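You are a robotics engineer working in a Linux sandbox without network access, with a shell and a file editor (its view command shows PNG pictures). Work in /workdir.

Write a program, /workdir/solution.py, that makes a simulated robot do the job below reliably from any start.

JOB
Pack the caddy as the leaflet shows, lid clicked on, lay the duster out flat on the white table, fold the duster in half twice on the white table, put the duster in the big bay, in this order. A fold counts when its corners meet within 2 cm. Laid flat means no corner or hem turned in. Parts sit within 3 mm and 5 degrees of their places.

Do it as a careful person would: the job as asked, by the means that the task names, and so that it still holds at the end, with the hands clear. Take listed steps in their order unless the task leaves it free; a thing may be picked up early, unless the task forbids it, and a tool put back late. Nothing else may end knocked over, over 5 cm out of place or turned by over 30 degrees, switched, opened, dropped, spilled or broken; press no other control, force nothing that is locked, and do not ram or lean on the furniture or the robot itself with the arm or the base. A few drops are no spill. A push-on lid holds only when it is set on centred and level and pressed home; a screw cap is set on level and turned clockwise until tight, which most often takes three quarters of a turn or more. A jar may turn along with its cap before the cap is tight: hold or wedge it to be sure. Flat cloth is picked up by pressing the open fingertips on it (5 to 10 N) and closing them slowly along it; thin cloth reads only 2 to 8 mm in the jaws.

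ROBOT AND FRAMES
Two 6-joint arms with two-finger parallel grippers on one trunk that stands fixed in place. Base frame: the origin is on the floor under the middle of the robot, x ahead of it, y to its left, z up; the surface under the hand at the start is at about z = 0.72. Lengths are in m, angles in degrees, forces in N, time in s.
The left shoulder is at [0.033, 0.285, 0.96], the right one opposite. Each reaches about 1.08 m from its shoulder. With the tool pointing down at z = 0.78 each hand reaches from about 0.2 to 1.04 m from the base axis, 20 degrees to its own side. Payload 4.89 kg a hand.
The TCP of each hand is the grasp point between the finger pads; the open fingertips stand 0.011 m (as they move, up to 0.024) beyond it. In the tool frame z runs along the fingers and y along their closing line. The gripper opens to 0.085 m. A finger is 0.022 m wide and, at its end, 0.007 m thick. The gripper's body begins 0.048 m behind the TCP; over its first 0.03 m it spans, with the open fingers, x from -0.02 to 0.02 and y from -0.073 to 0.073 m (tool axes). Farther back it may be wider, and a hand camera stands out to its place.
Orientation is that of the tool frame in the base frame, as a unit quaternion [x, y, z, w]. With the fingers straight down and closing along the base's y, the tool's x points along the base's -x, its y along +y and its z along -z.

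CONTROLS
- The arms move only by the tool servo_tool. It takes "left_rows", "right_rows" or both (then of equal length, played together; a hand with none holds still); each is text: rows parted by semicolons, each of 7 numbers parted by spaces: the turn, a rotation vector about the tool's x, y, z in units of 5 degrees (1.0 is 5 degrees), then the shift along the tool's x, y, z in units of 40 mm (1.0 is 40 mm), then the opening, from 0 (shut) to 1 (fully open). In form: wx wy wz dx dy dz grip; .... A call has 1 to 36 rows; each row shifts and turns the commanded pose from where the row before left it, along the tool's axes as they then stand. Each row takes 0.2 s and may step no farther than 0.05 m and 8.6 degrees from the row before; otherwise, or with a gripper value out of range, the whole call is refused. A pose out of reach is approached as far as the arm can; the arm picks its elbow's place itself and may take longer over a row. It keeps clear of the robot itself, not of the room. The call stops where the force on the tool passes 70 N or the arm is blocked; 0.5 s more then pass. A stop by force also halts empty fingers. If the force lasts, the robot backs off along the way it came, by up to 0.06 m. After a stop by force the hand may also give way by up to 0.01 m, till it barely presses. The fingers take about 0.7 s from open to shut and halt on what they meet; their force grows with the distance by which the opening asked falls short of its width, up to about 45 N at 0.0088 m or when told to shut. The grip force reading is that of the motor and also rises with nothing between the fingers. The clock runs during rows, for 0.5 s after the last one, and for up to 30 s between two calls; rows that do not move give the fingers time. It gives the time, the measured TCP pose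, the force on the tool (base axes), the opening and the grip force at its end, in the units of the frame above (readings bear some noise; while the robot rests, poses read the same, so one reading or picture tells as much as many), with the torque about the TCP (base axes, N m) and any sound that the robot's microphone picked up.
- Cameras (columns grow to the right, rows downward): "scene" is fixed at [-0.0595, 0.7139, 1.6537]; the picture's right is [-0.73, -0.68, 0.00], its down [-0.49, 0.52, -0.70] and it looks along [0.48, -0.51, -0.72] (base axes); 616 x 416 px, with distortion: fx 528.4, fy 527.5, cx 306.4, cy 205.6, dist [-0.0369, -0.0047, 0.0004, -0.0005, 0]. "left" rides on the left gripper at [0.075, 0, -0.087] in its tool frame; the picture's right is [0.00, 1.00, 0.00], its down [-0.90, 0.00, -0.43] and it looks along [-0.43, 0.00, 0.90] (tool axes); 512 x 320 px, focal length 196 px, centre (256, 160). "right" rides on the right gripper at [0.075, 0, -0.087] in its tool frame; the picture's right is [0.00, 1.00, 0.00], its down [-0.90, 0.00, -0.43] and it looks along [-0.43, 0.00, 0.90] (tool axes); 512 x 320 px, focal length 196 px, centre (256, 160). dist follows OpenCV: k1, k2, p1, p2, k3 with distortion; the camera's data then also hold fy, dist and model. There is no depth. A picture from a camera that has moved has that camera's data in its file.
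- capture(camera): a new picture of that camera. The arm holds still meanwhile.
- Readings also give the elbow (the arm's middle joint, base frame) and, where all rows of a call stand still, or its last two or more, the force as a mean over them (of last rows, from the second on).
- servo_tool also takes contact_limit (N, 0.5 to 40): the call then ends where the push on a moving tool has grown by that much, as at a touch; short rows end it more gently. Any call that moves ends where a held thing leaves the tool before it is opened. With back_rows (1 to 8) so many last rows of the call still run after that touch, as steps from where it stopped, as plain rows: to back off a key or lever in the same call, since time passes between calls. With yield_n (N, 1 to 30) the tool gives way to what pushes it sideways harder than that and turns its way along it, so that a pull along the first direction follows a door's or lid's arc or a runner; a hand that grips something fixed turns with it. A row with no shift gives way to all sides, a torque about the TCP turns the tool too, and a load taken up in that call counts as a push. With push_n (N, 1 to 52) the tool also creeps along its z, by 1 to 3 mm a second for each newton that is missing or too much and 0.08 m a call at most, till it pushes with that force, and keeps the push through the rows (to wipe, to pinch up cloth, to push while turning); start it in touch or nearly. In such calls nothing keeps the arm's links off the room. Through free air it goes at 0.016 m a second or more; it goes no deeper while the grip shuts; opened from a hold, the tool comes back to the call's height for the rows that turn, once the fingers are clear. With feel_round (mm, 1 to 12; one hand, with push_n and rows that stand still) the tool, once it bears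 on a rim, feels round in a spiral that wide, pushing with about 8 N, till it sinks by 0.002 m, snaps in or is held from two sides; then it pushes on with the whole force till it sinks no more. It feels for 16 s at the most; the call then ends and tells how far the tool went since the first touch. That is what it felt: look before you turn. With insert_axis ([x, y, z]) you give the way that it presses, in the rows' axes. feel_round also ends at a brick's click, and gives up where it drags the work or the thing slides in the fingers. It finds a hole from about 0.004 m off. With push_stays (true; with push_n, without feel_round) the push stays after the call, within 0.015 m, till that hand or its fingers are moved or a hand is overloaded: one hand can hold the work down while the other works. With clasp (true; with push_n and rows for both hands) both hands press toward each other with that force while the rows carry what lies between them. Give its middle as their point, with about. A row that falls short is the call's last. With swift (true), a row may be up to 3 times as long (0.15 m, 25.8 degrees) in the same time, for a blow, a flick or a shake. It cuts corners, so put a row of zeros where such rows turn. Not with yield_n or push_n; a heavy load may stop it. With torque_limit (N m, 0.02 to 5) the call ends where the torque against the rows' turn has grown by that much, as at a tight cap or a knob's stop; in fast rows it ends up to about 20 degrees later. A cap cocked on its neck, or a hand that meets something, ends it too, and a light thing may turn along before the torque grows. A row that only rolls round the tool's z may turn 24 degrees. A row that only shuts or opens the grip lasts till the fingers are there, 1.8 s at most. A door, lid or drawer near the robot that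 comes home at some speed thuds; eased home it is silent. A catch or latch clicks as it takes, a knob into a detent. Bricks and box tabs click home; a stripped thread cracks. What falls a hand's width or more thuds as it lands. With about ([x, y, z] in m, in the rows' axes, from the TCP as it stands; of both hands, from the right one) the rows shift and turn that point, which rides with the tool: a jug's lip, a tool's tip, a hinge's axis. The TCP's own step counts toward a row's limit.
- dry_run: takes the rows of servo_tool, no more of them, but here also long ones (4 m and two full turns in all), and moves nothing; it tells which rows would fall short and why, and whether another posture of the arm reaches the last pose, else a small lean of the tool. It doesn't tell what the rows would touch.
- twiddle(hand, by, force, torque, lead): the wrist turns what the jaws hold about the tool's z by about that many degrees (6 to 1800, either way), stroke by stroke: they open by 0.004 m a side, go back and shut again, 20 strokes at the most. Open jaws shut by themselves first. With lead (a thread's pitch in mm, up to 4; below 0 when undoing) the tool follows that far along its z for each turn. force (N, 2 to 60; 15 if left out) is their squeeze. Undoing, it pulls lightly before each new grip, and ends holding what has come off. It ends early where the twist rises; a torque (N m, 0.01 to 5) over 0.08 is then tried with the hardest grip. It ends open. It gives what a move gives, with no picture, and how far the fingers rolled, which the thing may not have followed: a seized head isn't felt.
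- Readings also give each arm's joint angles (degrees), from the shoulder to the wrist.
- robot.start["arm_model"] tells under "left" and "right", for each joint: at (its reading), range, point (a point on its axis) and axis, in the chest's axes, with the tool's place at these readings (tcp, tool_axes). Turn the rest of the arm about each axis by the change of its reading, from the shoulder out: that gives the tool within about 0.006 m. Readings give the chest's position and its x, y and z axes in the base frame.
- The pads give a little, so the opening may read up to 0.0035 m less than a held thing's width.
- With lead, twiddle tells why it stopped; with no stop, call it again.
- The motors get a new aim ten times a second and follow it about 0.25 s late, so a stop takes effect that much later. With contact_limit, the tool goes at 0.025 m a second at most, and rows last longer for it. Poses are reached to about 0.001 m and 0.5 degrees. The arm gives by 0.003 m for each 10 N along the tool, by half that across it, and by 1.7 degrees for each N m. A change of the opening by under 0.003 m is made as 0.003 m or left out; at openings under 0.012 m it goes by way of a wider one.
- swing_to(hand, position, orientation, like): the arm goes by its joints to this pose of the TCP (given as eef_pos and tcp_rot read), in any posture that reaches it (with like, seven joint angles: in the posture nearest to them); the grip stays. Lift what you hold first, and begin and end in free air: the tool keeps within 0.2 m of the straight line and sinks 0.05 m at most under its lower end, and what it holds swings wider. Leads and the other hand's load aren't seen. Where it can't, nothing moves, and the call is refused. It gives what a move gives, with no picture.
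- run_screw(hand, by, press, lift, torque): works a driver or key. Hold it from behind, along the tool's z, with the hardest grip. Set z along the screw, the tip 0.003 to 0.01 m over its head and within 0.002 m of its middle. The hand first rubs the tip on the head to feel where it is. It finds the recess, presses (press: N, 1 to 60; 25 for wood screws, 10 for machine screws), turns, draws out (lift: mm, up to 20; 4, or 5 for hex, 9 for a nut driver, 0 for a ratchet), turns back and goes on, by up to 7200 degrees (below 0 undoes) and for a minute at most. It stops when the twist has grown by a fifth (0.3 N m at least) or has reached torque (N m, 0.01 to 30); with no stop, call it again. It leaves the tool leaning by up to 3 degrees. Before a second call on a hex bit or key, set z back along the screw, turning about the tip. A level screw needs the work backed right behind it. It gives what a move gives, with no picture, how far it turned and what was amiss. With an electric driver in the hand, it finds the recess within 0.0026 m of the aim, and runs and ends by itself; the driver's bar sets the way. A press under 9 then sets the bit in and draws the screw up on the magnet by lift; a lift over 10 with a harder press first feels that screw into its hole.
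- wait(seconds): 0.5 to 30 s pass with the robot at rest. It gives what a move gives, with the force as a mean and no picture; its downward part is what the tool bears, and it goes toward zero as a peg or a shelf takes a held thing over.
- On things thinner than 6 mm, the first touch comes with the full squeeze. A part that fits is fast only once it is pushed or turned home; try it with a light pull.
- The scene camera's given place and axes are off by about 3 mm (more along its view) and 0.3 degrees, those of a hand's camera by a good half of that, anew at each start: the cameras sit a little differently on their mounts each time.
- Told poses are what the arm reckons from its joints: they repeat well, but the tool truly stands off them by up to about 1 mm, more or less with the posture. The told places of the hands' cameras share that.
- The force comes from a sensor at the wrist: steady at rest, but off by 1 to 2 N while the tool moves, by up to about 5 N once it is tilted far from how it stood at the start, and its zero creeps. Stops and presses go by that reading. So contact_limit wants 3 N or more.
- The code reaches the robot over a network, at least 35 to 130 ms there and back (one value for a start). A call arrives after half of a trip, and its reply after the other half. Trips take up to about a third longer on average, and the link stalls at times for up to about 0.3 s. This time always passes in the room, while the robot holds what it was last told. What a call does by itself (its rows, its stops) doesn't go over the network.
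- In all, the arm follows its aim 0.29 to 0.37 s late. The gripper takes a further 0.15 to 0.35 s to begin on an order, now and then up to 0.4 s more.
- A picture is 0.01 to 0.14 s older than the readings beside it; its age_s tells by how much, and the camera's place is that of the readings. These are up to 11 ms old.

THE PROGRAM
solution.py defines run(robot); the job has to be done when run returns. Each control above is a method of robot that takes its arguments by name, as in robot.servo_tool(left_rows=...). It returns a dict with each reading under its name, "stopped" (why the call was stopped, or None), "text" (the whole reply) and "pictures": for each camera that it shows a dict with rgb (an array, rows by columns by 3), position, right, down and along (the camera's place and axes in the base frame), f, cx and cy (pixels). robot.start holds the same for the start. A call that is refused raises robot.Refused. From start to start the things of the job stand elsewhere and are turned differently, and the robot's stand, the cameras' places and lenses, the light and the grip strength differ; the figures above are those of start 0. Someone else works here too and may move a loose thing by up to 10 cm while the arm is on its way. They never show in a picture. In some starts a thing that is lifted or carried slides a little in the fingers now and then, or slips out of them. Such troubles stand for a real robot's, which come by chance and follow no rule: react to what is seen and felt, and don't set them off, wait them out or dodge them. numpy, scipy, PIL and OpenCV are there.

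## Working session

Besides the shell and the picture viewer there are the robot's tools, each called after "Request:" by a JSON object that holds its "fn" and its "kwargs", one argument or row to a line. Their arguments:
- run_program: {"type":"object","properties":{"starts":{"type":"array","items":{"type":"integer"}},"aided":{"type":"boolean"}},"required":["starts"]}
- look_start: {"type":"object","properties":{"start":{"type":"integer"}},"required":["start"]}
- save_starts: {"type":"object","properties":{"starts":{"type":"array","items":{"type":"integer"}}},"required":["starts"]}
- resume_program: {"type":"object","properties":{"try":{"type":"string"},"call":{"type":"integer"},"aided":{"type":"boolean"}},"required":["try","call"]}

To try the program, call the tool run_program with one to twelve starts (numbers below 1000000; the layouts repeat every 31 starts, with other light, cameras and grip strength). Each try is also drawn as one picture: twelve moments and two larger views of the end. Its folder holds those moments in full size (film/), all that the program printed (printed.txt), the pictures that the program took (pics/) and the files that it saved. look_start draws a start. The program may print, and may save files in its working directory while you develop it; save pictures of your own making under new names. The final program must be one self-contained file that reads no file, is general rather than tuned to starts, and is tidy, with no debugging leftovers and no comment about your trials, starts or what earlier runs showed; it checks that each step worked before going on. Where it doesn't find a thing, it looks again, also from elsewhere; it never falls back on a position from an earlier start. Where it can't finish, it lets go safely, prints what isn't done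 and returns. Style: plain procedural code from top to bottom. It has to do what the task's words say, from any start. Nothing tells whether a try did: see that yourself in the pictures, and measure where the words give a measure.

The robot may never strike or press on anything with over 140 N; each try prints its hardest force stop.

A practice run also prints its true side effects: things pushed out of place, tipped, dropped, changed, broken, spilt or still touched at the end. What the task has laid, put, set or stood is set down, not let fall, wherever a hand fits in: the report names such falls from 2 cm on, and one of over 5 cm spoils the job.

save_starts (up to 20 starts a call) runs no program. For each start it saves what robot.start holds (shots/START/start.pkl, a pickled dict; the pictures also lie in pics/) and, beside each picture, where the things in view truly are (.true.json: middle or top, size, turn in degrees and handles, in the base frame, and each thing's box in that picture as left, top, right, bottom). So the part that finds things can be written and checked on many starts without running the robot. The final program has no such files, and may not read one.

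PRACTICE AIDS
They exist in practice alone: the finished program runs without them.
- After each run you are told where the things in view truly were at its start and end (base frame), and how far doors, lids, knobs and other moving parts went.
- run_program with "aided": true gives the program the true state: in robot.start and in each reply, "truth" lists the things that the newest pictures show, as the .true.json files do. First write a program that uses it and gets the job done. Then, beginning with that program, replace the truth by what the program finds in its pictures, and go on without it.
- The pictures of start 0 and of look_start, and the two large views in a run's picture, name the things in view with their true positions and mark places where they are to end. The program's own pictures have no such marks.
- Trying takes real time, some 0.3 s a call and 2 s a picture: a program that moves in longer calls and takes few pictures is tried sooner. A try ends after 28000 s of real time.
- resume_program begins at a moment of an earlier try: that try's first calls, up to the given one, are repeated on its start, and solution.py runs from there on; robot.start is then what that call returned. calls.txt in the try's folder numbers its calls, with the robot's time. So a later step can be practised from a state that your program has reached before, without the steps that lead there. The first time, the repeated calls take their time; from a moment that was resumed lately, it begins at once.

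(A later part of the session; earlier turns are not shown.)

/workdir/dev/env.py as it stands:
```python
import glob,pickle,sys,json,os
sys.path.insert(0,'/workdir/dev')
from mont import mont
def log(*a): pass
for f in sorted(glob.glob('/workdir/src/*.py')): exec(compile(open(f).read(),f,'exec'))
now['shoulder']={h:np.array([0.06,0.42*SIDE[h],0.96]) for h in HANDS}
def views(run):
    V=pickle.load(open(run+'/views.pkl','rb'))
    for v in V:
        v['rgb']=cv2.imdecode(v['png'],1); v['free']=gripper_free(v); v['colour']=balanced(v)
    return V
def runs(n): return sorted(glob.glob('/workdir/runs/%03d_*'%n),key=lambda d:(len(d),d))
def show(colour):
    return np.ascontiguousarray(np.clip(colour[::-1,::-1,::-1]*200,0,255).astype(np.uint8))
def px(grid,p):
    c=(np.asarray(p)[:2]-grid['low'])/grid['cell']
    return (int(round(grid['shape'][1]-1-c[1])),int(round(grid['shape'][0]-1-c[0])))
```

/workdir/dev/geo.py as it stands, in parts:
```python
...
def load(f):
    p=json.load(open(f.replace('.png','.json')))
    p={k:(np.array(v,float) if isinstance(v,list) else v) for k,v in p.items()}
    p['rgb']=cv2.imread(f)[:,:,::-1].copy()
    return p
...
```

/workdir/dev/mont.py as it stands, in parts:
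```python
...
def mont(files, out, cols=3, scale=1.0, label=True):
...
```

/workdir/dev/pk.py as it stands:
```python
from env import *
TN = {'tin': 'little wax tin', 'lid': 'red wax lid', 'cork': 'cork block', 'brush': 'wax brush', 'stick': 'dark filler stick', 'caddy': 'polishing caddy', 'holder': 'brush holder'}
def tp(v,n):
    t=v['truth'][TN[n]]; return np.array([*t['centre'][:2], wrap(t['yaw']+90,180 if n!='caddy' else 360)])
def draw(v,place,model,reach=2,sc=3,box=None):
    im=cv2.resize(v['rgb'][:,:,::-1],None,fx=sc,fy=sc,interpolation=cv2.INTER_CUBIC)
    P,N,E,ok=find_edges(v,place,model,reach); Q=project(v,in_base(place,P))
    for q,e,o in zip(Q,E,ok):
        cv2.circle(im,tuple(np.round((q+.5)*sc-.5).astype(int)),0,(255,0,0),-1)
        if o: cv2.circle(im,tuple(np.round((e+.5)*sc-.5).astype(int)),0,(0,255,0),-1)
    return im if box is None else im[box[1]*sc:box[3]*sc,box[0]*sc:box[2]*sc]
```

```bash
cd /workdir && cat > dev/t.py <<'E'
from pk import *
for d in runs(12):
    V=views(d); print(d)
    for i,v in enumerate(V):
        if v['who'][0] in('aim','sits_right') or i==len(V)-1:
            n=['stick','brush']
            print(i,v['who'][0],np.round(v['pose'],4)[:4].tolist(),np.round(tp(v,'caddy'),4).tolist(),[ (v['truth'][TN[k]]['centre'],v['truth'][TN[k]].get('tilt')) for k in n])
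print(v['truth'][TN['stick']])
E
python3 dev/t.py | cut -c1-230
```

```text
/workdir/runs/012_start0
6 aim [0.2917, 0.2797, 0.8007, 0.3438] [0.408, 0.21, 0.0] [([0.547, 0.043, 0.755], 0), ([0.497, 0.043, 0.767], 0)]
8 aim [0.297, 0.2798, 0.8003, 0.2292] [0.408, 0.208, 0.0] [([0.547, 0.043, 0.755], 0), ([0.497, 0.043, 0.767], 0)]
9 aim [0.2961, 0.2807, 0.9605, -0.2292] [0.408, 0.208, 0.0] [([0.547, 0.043, 0.755], 0), ([0.497, 0.043, 0.767], 0)]
/workdir/runs/012_start3
7 aim [0.5941, 0.4783, 0.8023, -0.1146] [0.708, 0.41, 0.0] [([0.884, 0.192, 0.755], 0), ([0.843, 0.164, 0.767], 0)]
8 sits_right [0.5912, 0.4805, 0.8006, 0.0] [0.708, 0.41, 0.0] [([0.884, 0.192, 0.755], 0), ([0.843, 0.164, 0.767], 0)]
10 aim [0.5935, 0.4809, 0.7964, 0.0] [0.708, 0.41, 0.0] [([0.884, 0.192, 0.755], 0), ([0.843, 0.164, 0.767], 0)]
11 sits_right [0.5923, 0.4808, 0.8059, -0.0] [0.708, 0.41, 0.0] [([0.884, 0.192, 0.755], 0), ([0.843, 0.164, 0.767], 0)]
13 aim [0.5921, 0.4178, 0.8034, 0.2292] [0.708, 0.41, 0.0] [([0.884, 0.192, 0.755], 0), ([0.843, 0.164, 0.767], 0)]
14 sits_right [0.5923, 0.4176, 0.7976, 0.2292] [0.708, 0.41, 0.0] [([0.884, 0.192, 0.755], 0), ([0.843, 0.164, 0.767], 0)]
17 aim [0.5936, 0.3279, 0.8091, -0.1146] [0.708, 0.41, 0.0] [([0.884, 0.192, 0.755], 0), ([0.594, 0.327, 0.805], 0)]
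18 sits_right [0.5938, 0.3252, 0.8486, -0.0] [0.708, 0.409, 0.0] [([0.884, 0.192, 0.755], 0), ([0.594, 0.327, 0.768], 0)]
21 aim [0.5943, 0.3675, 0.8154, -89.919] [0.708, 0.409, 0.0] [([0.594, 0.366, 0.794], 0), ([0.594, 0.327, 0.768], 0)]
22 sits_right [0.5927, 0.3685, 0.8279, -89.8379] [0.708, 0.409, 0.0] [([0.593, 0.367, 0.756], 0), ([0.594, 0.327, 0.768], 0)]
23 run [0.5931, 0.4078, 0.8699, -0.1146] [0.708, 0.409, 0.0] [([0.593, 0.367, 0.756], 0), ([0.594, 0.327, 0.768], 0)]
/workdir/runs/012_start17
8 aim [0.5931, 0.3814, 0.801, -0.2292] [0.708, 0.31, 0.0] [([0.774, 0.163, 0.755], 0), ([0.724, 0.16, 0.767], 0)]
9 sits_right [0.5988, 0.374, 0.7988, 1.375] [0.715, 0.305, -1.0] [([0.774, 0.163, 0.755], 0), ([0.724, 0.16, 0.767], 0)]
/workdir/runs/012_start20
7 aim [0.5931, 0.4306, 0.8006, 0.1146] [0.708, 0.36, 0.0] [([0.793, 0.175, 0.755], 0), ([0.749, 0.2, 0.767], 0)]
8 sits_right [0.5932, 0.4297, 0.8008, -0.3438] [0.708, 0.36, 0.0] [([0.793, 0.175, 0.755], 0), ([0.749, 0.2, 0.767], 0)]
10 aim [0.5927, 0.4294, 0.7966, 0.0] [0.708, 0.36, 0.0] [([0.793, 0.175, 0.755], 0), ([0.749, 0.2, 0.767], 0)]
11 sits_right [0.5944, 0.4293, 0.8079, -0.1146] [0.708, 0.36, 0.0] [([0.793, 0.175, 0.755], 0), ([0.749, 0.2, 0.767], 0)]
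13 aim [0.5932, 0.3657, 0.8037, 0.0] [0.708, 0.36, 0.0] [([0.793, 0.175, 0.755], 0), ([0.749, 0.2, 0.767], 0)]
14 sits_right [0.5947, 0.3658, 0.7981, -0.4584] [0.708, 0.36, 0.0] [([0.793, 0.175, 0.755], 0), ([0.749, 0.2, 0.767], 0)]
17 aim [0.5937, 0.2753, 0.8115, -0.0] [0.708, 0.36, 0.0] [([0.792, 0.175, 0.755], 0), ([0.593, 0.276, 0.807], 0)]
18 sits_right [0.5944, 0.2763, 0.8524, -0.2292] [0.708, 0.36, 0.0] [([0.792, 0.175, 0.755], 0), ([0.593, 0.277, 0.768], 0)]
21 aim [0.5916, 0.3183, 0.816, -90.3242] [0.708, 0.36, 0.0] [([0.592, 0.321, 0.794], 1), ([0.593, 0.277, 0.768], 0)]
22 sits_right [0.5921, 0.3158, 0.8279, -90.1621] [0.707, 0.36, 0.0] [([0.592, 0.319, 0.756], 0), ([0.592, 0.277, 0.768], 0)]
23 run [0.5941, 0.3602, 0.8701, -0.1146] [0.707, 0.36, 0.0] [([0.592, 0.319, 0.756], 0), ([0.592, 0.277, 0.768], 0)]
/workdir/runs/012_start30
7 aim [0.5954, 0.33, 0.802, 0.1146] [0.708, 0.26, 0.0] [([0.872, 0.111, 0.755], 0), ([0.822, 0.109, 0.767], 0)]
8 sits_right [0.5944, 0.3293, 0.801, 0.1146] [0.708, 0.26, 0.0] [([0.872, 0.111, 0.755], 0), ([0.822, 0.109, 0.767], 0)]
10 aim [0.5958, 0.3291, 0.7976, -0.2292] [0.708, 0.26, 0.0] [([0.872, 0.111, 0.755], 0), ([0.822, 0.109, 0.767], 0)]
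11 sits_right [0.595, 0.3291, 0.8058, 0.1146] [0.708, 0.26, 0.0] [([0.872, 0.111, 0.755], 0), ([0.822, 0.109, 0.767], 0)]
/workdir/runs/012_start43
7 aim [0.5423, 0.481, 0.8012, 0.1146] [0.658, 0.41, 0.0] [([0.845, 0.235, 0.755], 0), ([0.796, 0.245, 0.767], 0)]
8 sits_right [0.5434, 0.4794, 0.8013, 0.1146] [0.658, 0.41, 0.0] [([0.845, 0.235, 0.755], 0), ([0.796, 0.245, 0.767], 0)]
10 aim [0.5428, 0.478, 0.7973, 0.3438] [0.658, 0.41, 0.0] [([0.845, 0.235, 0.755], 0), ([0.796, 0.245, 0.767], 0)]
11 sits_right [0.5449, 0.479, 0.8053, -0.2292] [0.658, 0.41, 0.0] [([0.845, 0.235, 0.755], 0), ([0.796, 0.245, 0.767], 0)]
13 aim [0.543, 0.4163, 0.8028, 0.3438] [0.658, 0.41, 0.0] [([0.845, 0.235, 0.755], 0), ([0.796, 0.245, 0.767], 0)]
14 sits_right [0.5428, 0.4159, 0.7979, -0.2292] [0.657, 0.41, 0.0] [([0.845, 0.235, 0.755], 0), ([0.796, 0.245, 0.767], 0)]
17 aim [0.5435, 0.3257, 0.811, 0.3438] [0.657, 0.41, 0.0] [([0.845, 0.235, 0.755], 0), ([0.543, 0.326, 0.807], 0)]
18 sits_right [0.5435, 0.3263, 0.8519, -0.2292] [0.657, 0.41, 0.0] [([0.845, 0.235, 0.755], 0), ([0.542, 0.327, 0.768], 0)]
21 aim [0.542, 0.3709, 0.8157, -90.1621] [0.657, 0.41, 0.0] [([0.542, 0.37, 0.795], 0), ([0.542, 0.327, 0.768], 0)]
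22 sits_right [0.5405, 0.3692, 0.828, -90.1621] [0.657, 0.41, 0.0] [([0.541, 0.368, 0.756], 0), ([0.541, 0.327, 0.768], 0)]
23 run [0.5426, 0.4108, 0.8704, 0.1146] [0.657, 0.41, 0.0] [([0.541, 0.368, 0.756], 0), ([0.541, 0.327, 0.768], 0)]
{'name': 'dark filler stick', 'centre': [0.541, 0.368, 0.756], 'size': [0.014, 0.014, 0.06], 'yaw': 180.0, 'tilt': 0, 'foot_top_z': [0.726, 0.786]}
```

```bash
cd /workdir && cat > dev/t.py <<'E'
from pk import *
ims=[]
for d in ('runs/012_start3','runs/012_start20','runs/012_start43'):
    V=views(d)
    for i in (13,17,21):
        ims.append(cv2.resize(V[i]['rgb'][90:290,156:356,::-1],None,fx=2,fy=2,interpolation=cv2.INTER_CUBIC))
mont(ims,'view/a.png',3,1.0)
E
python3 dev/t.py
```

```text
(no output)
```

View /workdir/view/a.png

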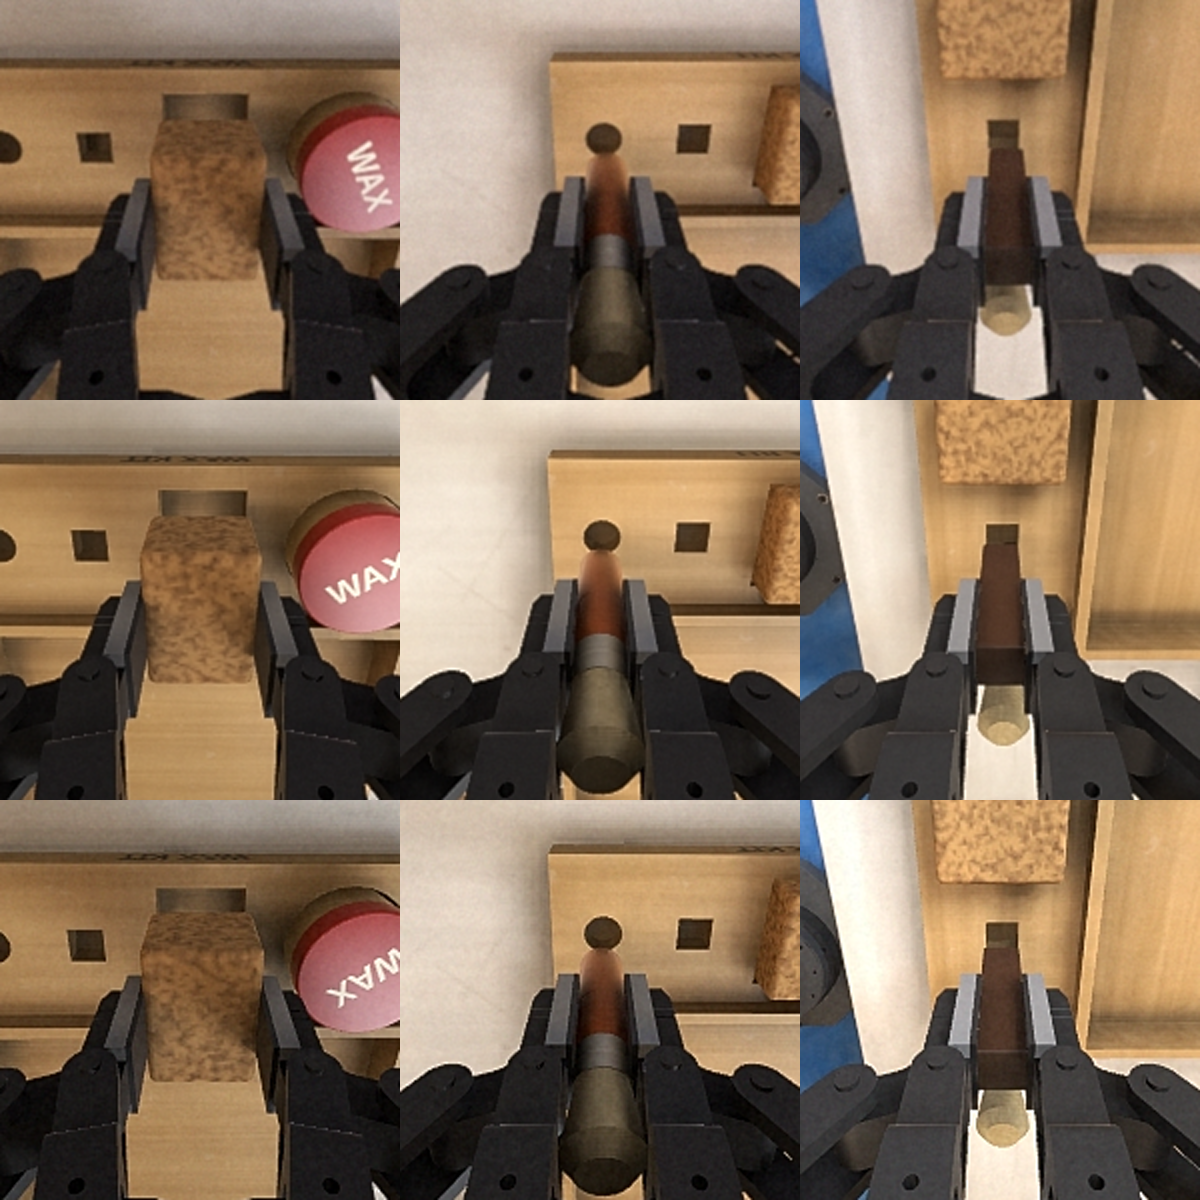

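```bash
cd /workdir && for s in 20 3; do tail -32 runs/012_start$s/log.txt | cut -c1-200 | sed 's/<pack_caddy.*\]\] .*//' | head -26; echo; done
```

```text
#87 132.7 set_jaws<release<pack<pack_caddy   L1[0.5942 0.2763 0.7722|-0.2 0.0 0.0] F[-0.3, 0.4, 0.5] w0.0248
#88 134.3 release<pack<pack_caddy   L5[0.5943 0.2763 0.8523|-0.2 0.2 -0.0] F[0.2, -0.1, 0.0] w0.0248
#89 136.1 set_jaws<release<pack<pack_caddy   L1[0.5944 0.2763 0.8524|-0.2 0.2 -0.0] F[-0.2, -0.1, -0.4] w0.0853
#90 capture 18 left sits_right<pack
SITS brush [0.001, 0.0005, -0.0073] 0.6667
#91 138.4 travel<look_closely   L8[0.7928 0.1752 0.8266|-5.2 0.0 0.1] F[0.0, 0.6, 0.5] w0.0853
#92 capture 19 left look_closely<take<pack [[0.738, -0.048, 0.721], [0.698, -0.154, 0.721], [0.747, -0.045, 0.734], [0.596, 0.088, 0.735]] 0.2 0.791
#93 141.2 travel<look_closely   L10[0.7931 0.1755 0.8277|60.2 0.1 -0.1] F[-0.1, 0.4, 0.4] w0.0853
#94 capture 20 left look_closely<take<pack [[0.738, -0.048, 0.721], [0.698, -0.154, 0.721], [0.747, -0.045, 0.734], [0.596, 0.088, 0.735]] 0.2 0.791
FIND holder [0.7696, 0.1856, -30.0] [0.7705, 0.1882, -29.9545] 0.9375
SLIM stick [-0.0001, -0.0004, 1.3766] 1.0
#95 143.2 take<pack   L2[0.7925 0.1748 0.8146|60.1 -0.1 -0.1] F[-0.2, 0.1, 0.5] w0.0384
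#96 145.6 take<pack<pack_caddy {'contact_limit': 5}  L2[0.7917 0.1755 0.7764|60.1 -0.1 -0.1] F[0.1, 0.3, 0.4] w0.0384
#97 147.8 set_jaws<take<pack<pack_caddy   L3[0.7918 0.1756 0.7765|60.1 -0.1 -0.1] F[0.0, 0.1, 0.7] w0.0139
#98 148.7 take<pack<pack_caddy   L1[0.7919 0.1756 0.7765|60.1 -0.1 -0.1] F[0.1, 0.1, 0.8] w0.0139
#99 150.2 carry<aim<pack   L4[0.7922 0.1758 0.8239|60.1 -0.1 -0.1] F[0.3, 0.1, -0.7] w0.0139
#100 155.1 carry<aim<pack   L21[0.5916 0.3183 0.8160|-90.3 0.3 0.5] F[-0.1, -0.1, 0.4] w0.0139
#101 capture 21 left aim<pack
CADDY [0.0001, 0.0002, 0.0198] 1.0
#102 156.6 lower_in<pack   L3[0.5924 0.3186 0.7927|-90.2 0.1 -0.2] F[-0.4, 0.4, 0.7] w0.0139
#103 157.7 settle<lower_in   L2[0.5924 0.3186 0.7937|-90.2 -0.1 0.2] F[-0.2, 0.6, -0.1] w0.0139
#104 158.9 lower_in<pack<pack_caddy {'contact_limit': 5}  L1[0.5923 0.3183 0.7894|-90.2 -0.2 0.3] F[-0.3, 0.0, 1.1] w0.0139 stopped in row 1 (left hand): the force on the tool changed by as much as wa
DEPTH stick [-0.0002, -0.0001, 0.0119]
#105 164.0 lower_in<pack<pack_caddy {'push_n': 12, 'feel_round': 2, 'insert_axis': [-0.005653639555471086, 0.0028368226785767886, 0.9999799941983175]}  L2[0.5921 0.3160 0.7777|-90.2 -0.1 0.2] F[0.2, 0
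DEPTH stick [-0.0004, -0.0024, 0.0002]
#106 165.8 set_jaws<release<pack<pack_caddy   L1[0.5921 0.3160 0.7777|-90.2 -0.1 0.2] F[0.2, 0.0, 0.4] w0.0220

#91 159.0 set_jaws<release<pack<pack_caddy   L1[0.5938 0.3252 0.8486|0.0 0.0 0.3] F[0.3, -0.8, -0.3] w0.0851
#92 capture 18 left sits_right<pack
SITS brush [0.0006, -0.0001, 0.0321] 0.6667
#93 163.1 travel<look_closely   L16[0.8844 0.1922 0.8274|99.4 -0.2 -0.1] F[0.0, -0.9, 0.4] w0.0851
#94 capture 19 left look_closely<take<pack [[0.736, -0.051, 0.721], [0.725, -0.161, 0.721], [0.719, -0.049, 0.765], [0.594, 0.073, 0.725]] 0.18 0.795
#95 166.0 travel<look_closely   L10[0.8844 0.1910 0.8268|34.6 0.1 0.0] F[0.1, -0.4, 0.0] w0.0851
#96 capture 20 left look_closely<take<pack [[0.736, -0.051, 0.721], [0.725, -0.161, 0.721], [0.719, -0.049, 0.765], [0.594, 0.073, 0.725]] 0.18 0.795
FIND holder [0.8636, 0.1774, 30.0] [0.8633, 0.1772, 34.5226] 0.947
SLIM stick [0.0, -0.0005, -2.3281] 1.0
#97 168.1 take<pack   L2[0.8834 0.1908 0.8141|34.6 0.0 0.0] F[0.0, -0.5, -0.1] w0.0381
#98 170.6 take<pack<pack_caddy {'contact_limit': 5}  L2[0.8842 0.1912 0.7767|34.6 0.0 0.0] F[0.3, -1.0, 0.4] w0.0381
#99 172.8 set_jaws<take<pack<pack_caddy   L3[0.8842 0.1912 0.7768|34.6 0.0 0.0] F[0.0, -1.0, 0.2] w0.0140
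#100 173.8 take<pack<pack_caddy   L1[0.8842 0.1912 0.7768|34.6 0.0 0.0] F[0.3, -1.0, 0.6] w0.0140
#101 175.7 carry<aim<pack   L5[0.8841 0.1912 0.8400|34.6 0.0 0.0] F[0.2, -0.6, -0.5] w0.0140
#102 180.2 carry<aim<pack   L19[0.5943 0.3675 0.8154|-89.9 -0.0 0.2] F[0.3, -0.9, -0.4] w0.0140
#103 capture 21 left aim<pack
CADDY [0.0003, -0.0007, 0.0499] 1.0
#104 181.8 lower_in<pack   L3[0.5952 0.3653 0.7940|-89.9 -0.0 0.2] F[-0.2, -0.6, -0.2] w0.0140
#105 182.9 settle<lower_in   L2[0.5943 0.3663 0.7942|-89.8 0.4 -0.2] F[0.2, -0.7, -0.1] w0.0140
#106 184.1 settle<lower_in   L2[0.5941 0.3646 0.7930|-89.8 -0.4 -0.2] F[0.0, -0.4, -0.2] w0.0140
#107 185.3 settle<lower_in   L2[0.5943 0.3661 0.7940|-89.8 0.1 0.1] F[0.1, -0.5, -0.6] w0.0140
#108 186.5 lower_in<pack<pack_caddy {'contact_limit': 5}  L1[0.5948 0.3662 0.7899|-89.8 0.1 0.1] F[0.4, -0.7, 1.5] w0.0140 stopped in row 1 (left hand): the force on the tool changed by as much as was
DEPTH stick [0.0004, 0.0006, 0.0121]
#109 192.1 lower_in<pack<pack_caddy {'push_n': 12, 'feel_round': 2, 'insert_axis': [-0.0014124223142719676, -0.0014164235106296787, 0.9999979994018211]}  L2[0.5928 0.3684 0.7776|-89.8 0.2 0.1] F[0.7, 
DEPTH stick [-0.0016, 0.0028, -0.0002]
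#110 193.5 set_jaws<release<pack<pack_caddy   L1[0.5928 0.3684 0.7776|-89.8 0.2 0.1] F[0.4, -0.8, 0.0] w0.0220
```

```bash
cd /workdir && for d in runs/011_* runs/012_*; do echo "$d $(grep -c 'heard' $d/log.txt)"; grep -E "push_n': (2[0-9]|3[0-9]|40)|heard" $d/log.txt | cut -c1-250; done; cat > dev/t.py <<'E'
from pk import *
for d in runs(11)+runs(12):
    v=pickle.load(open(d+'/views.pkl','rb'))[-1]
    print(d[-8:],[ (v['truth'][TN[k]]['centre'],v['truth'][TN[k]].get('tilt'),v['truth'][TN[k]]['foot_top_z']) for k in ('tin','lid')])
E
python3 dev/t.py
```

```text
runs/011_start0 1
#60 118.0 _run_code {'push_n': 30}  L8[0.2936 0.2804 0.7772|0.0 0.1 0.1] F[-5.1, 1.0, 21.9] w0.0524 left hand out of reach, approached as far as the arm can: row 4 (row 4: the arm would meet the robot's body; short by 0.0 m and 0.0 degrees) heard: sn
runs/011_start17 1
#61 105.5 _run_code {'push_n': 30}  L8[0.5929 0.3800 0.7863|-0.2 0.1 0.1] F[-6.6, 0.2, 27.9] w0.0204 heard: snap
runs/011_start20 0
#60 85.9 _run_code {'push_n': 30}  L8[0.5952 0.4331 0.7701|0.1 0.2 1.0] F[-0.6, 6.6, 23.0] w0.0223
runs/011_start24 1
#61 89.6 _run_code {'push_n': 30}  L8[0.5934 0.2799 0.7866|-0.1 0.2 -0.1] F[-5.1, 0.1, 29.7] w0.0216 heard: snap
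runs/011_start29 1
#61 90.6 _run_code {'push_n': 30}  L8[0.4441 0.3296 0.7866|-0.3 0.0 0.3] F[-6.0, 0.3, 29.1] w0.0208 heard: snap
runs/011_start3 1
#55 82.8 set_jaws   L1[0.5930 0.4798 0.7724|0.3 0.1 0.0] F[0.0, -0.6, -0.1] w0.0616 heard: snap
#60 89.0 _run_code {'push_n': 30}  L8[0.5939 0.4804 0.7875|-0.1 -0.1 0.2] F[-3.4, -1.7, 31.1] w0.0217
runs/011_start41 1
#58 85.8 _run_code {'push_n': 30}  L8[0.4442 0.3297 0.7866|-0.2 0.1 0.2] F[-2.8, -0.2, 28.2] w0.0208 heard: snap
runs/011_start6 1
#61 94.8 _run_code {'push_n': 30}  L8[0.5937 0.3806 0.7864|0.0 0.2 0.3] F[-3.9, -2.0, 28.0] w0.0207 heard: snap
runs/012_start0 0
runs/012_start17 0
runs/012_start20 1
#51 77.7 press_lid<pack<pack_caddy {'push_n': 28}  L10[0.5945 0.4308 0.7862|-0.1 0.1 0.1] F[-5.1, -0.5, 27.2] w0.0000 heard: snap
runs/012_start3 1
#45 73.2 lower_in<pack<pack_caddy {'push_n': 12, 'feel_round': 2, 'insert_axis': [-0.0019999980000020004, 5.328682654386089e-21, 0.9999980000019999]}  L2[0.5921 0.4809 0.7742|0.0 0.5 0.1] F[0.5, 0.0, 1.6] w0.0528 the left tool went since the first to
#52 83.2 press_lid<pack<pack_caddy {'push_n': 28}  L10[0.5934 0.4792 0.7859|0.1 0.3 0.2] F[-5.6, -2.1, 27.2] w0.0000
runs/012_start30 1
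#51 78.9 press_lid<pack<pack_caddy {'push_n': 28}  L10[0.5955 0.3303 0.7866|-0.2 0.2 0.1] F[-4.3, 1.0, 28.5] w0.0000 heard: snap
runs/012_start43 1
#51 77.4 press_lid<pack<pack_caddy {'push_n': 28}  L10[0.5438 0.4815 0.7867|0.2 0.2 0.3] F[-5.9, -0.7, 29.8] w0.0000 heard: snap
1_start0 [([0.293, 0.289, 0.78], 9, [0.758, 0.802]), ([0.293, 0.291, 0.795], 9, [0.785, 0.805])]
1_start3 [([0.593, 0.479, 0.742], 0, [0.726, 0.759]), ([0.593, 0.479, 0.759], 0, [0.753, 0.764])]
1_start6 [([0.594, 0.38, 0.742], 0, [0.726, 0.759]), ([0.594, 0.38, 0.758], 0, [0.752, 0.763])]
_start17 [([0.59, 0.39, 0.742], 0, [0.726, 0.759]), ([0.59, 0.39, 0.758], 0, [0.752, 0.763])]
_start20 [([0.639, 0.2, 0.736], 0, [0.72, 0.753]), ([0.593, 0.43, 0.739], 17, [0.726, 0.752])]
_start24 [([0.592, 0.28, 0.742], 0, [0.726, 0.759]), ([0.592, 0.28, 0.759], 0, [0.753, 0.764])]
_start29 [([0.444, 0.33, 0.742], 0, [0.726, 0.759]), ([0.444, 0.33, 0.758], 0, [0.752, 0.763])]
_start41 [([0.446, 0.324, 0.742], 0, [0.726, 0.759]), ([0.446, 0.324, 0.758], 0, [0.752, 0.763])]
2_start0 [([0.297, 0.281, 0.941], 0, [0.924, 0.957]), ([0.557, -0.062, 0.725], 0, [0.72, 0.731])]
2_start3 [([0.593, 0.48, 0.742], 0, [0.726, 0.759]), ([0.593, 0.48, 0.758], 0, [0.752, 0.763])]
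_start17 [([0.601, 0.375, 0.742], 0, [0.726, 0.759]), ([0.798, 0.045, 0.725], 0, [0.72, 0.731])]
_start20 [([0.593, 0.43, 0.742], 0, [0.726, 0.759]), ([0.593, 0.43, 0.758], 0, [0.752, 0.763])]
_start30 [([0.593, 0.33, 0.742], 0, [0.726, 0.759]), ([0.593, 0.33, 0.759], 0, [0.753, 0.764])]
_start43 [([0.543, 0.479, 0.742], 0, [0.726, 0.759]), ([0.543, 0.479, 0.758], 0, [0.752, 0.763])]
```

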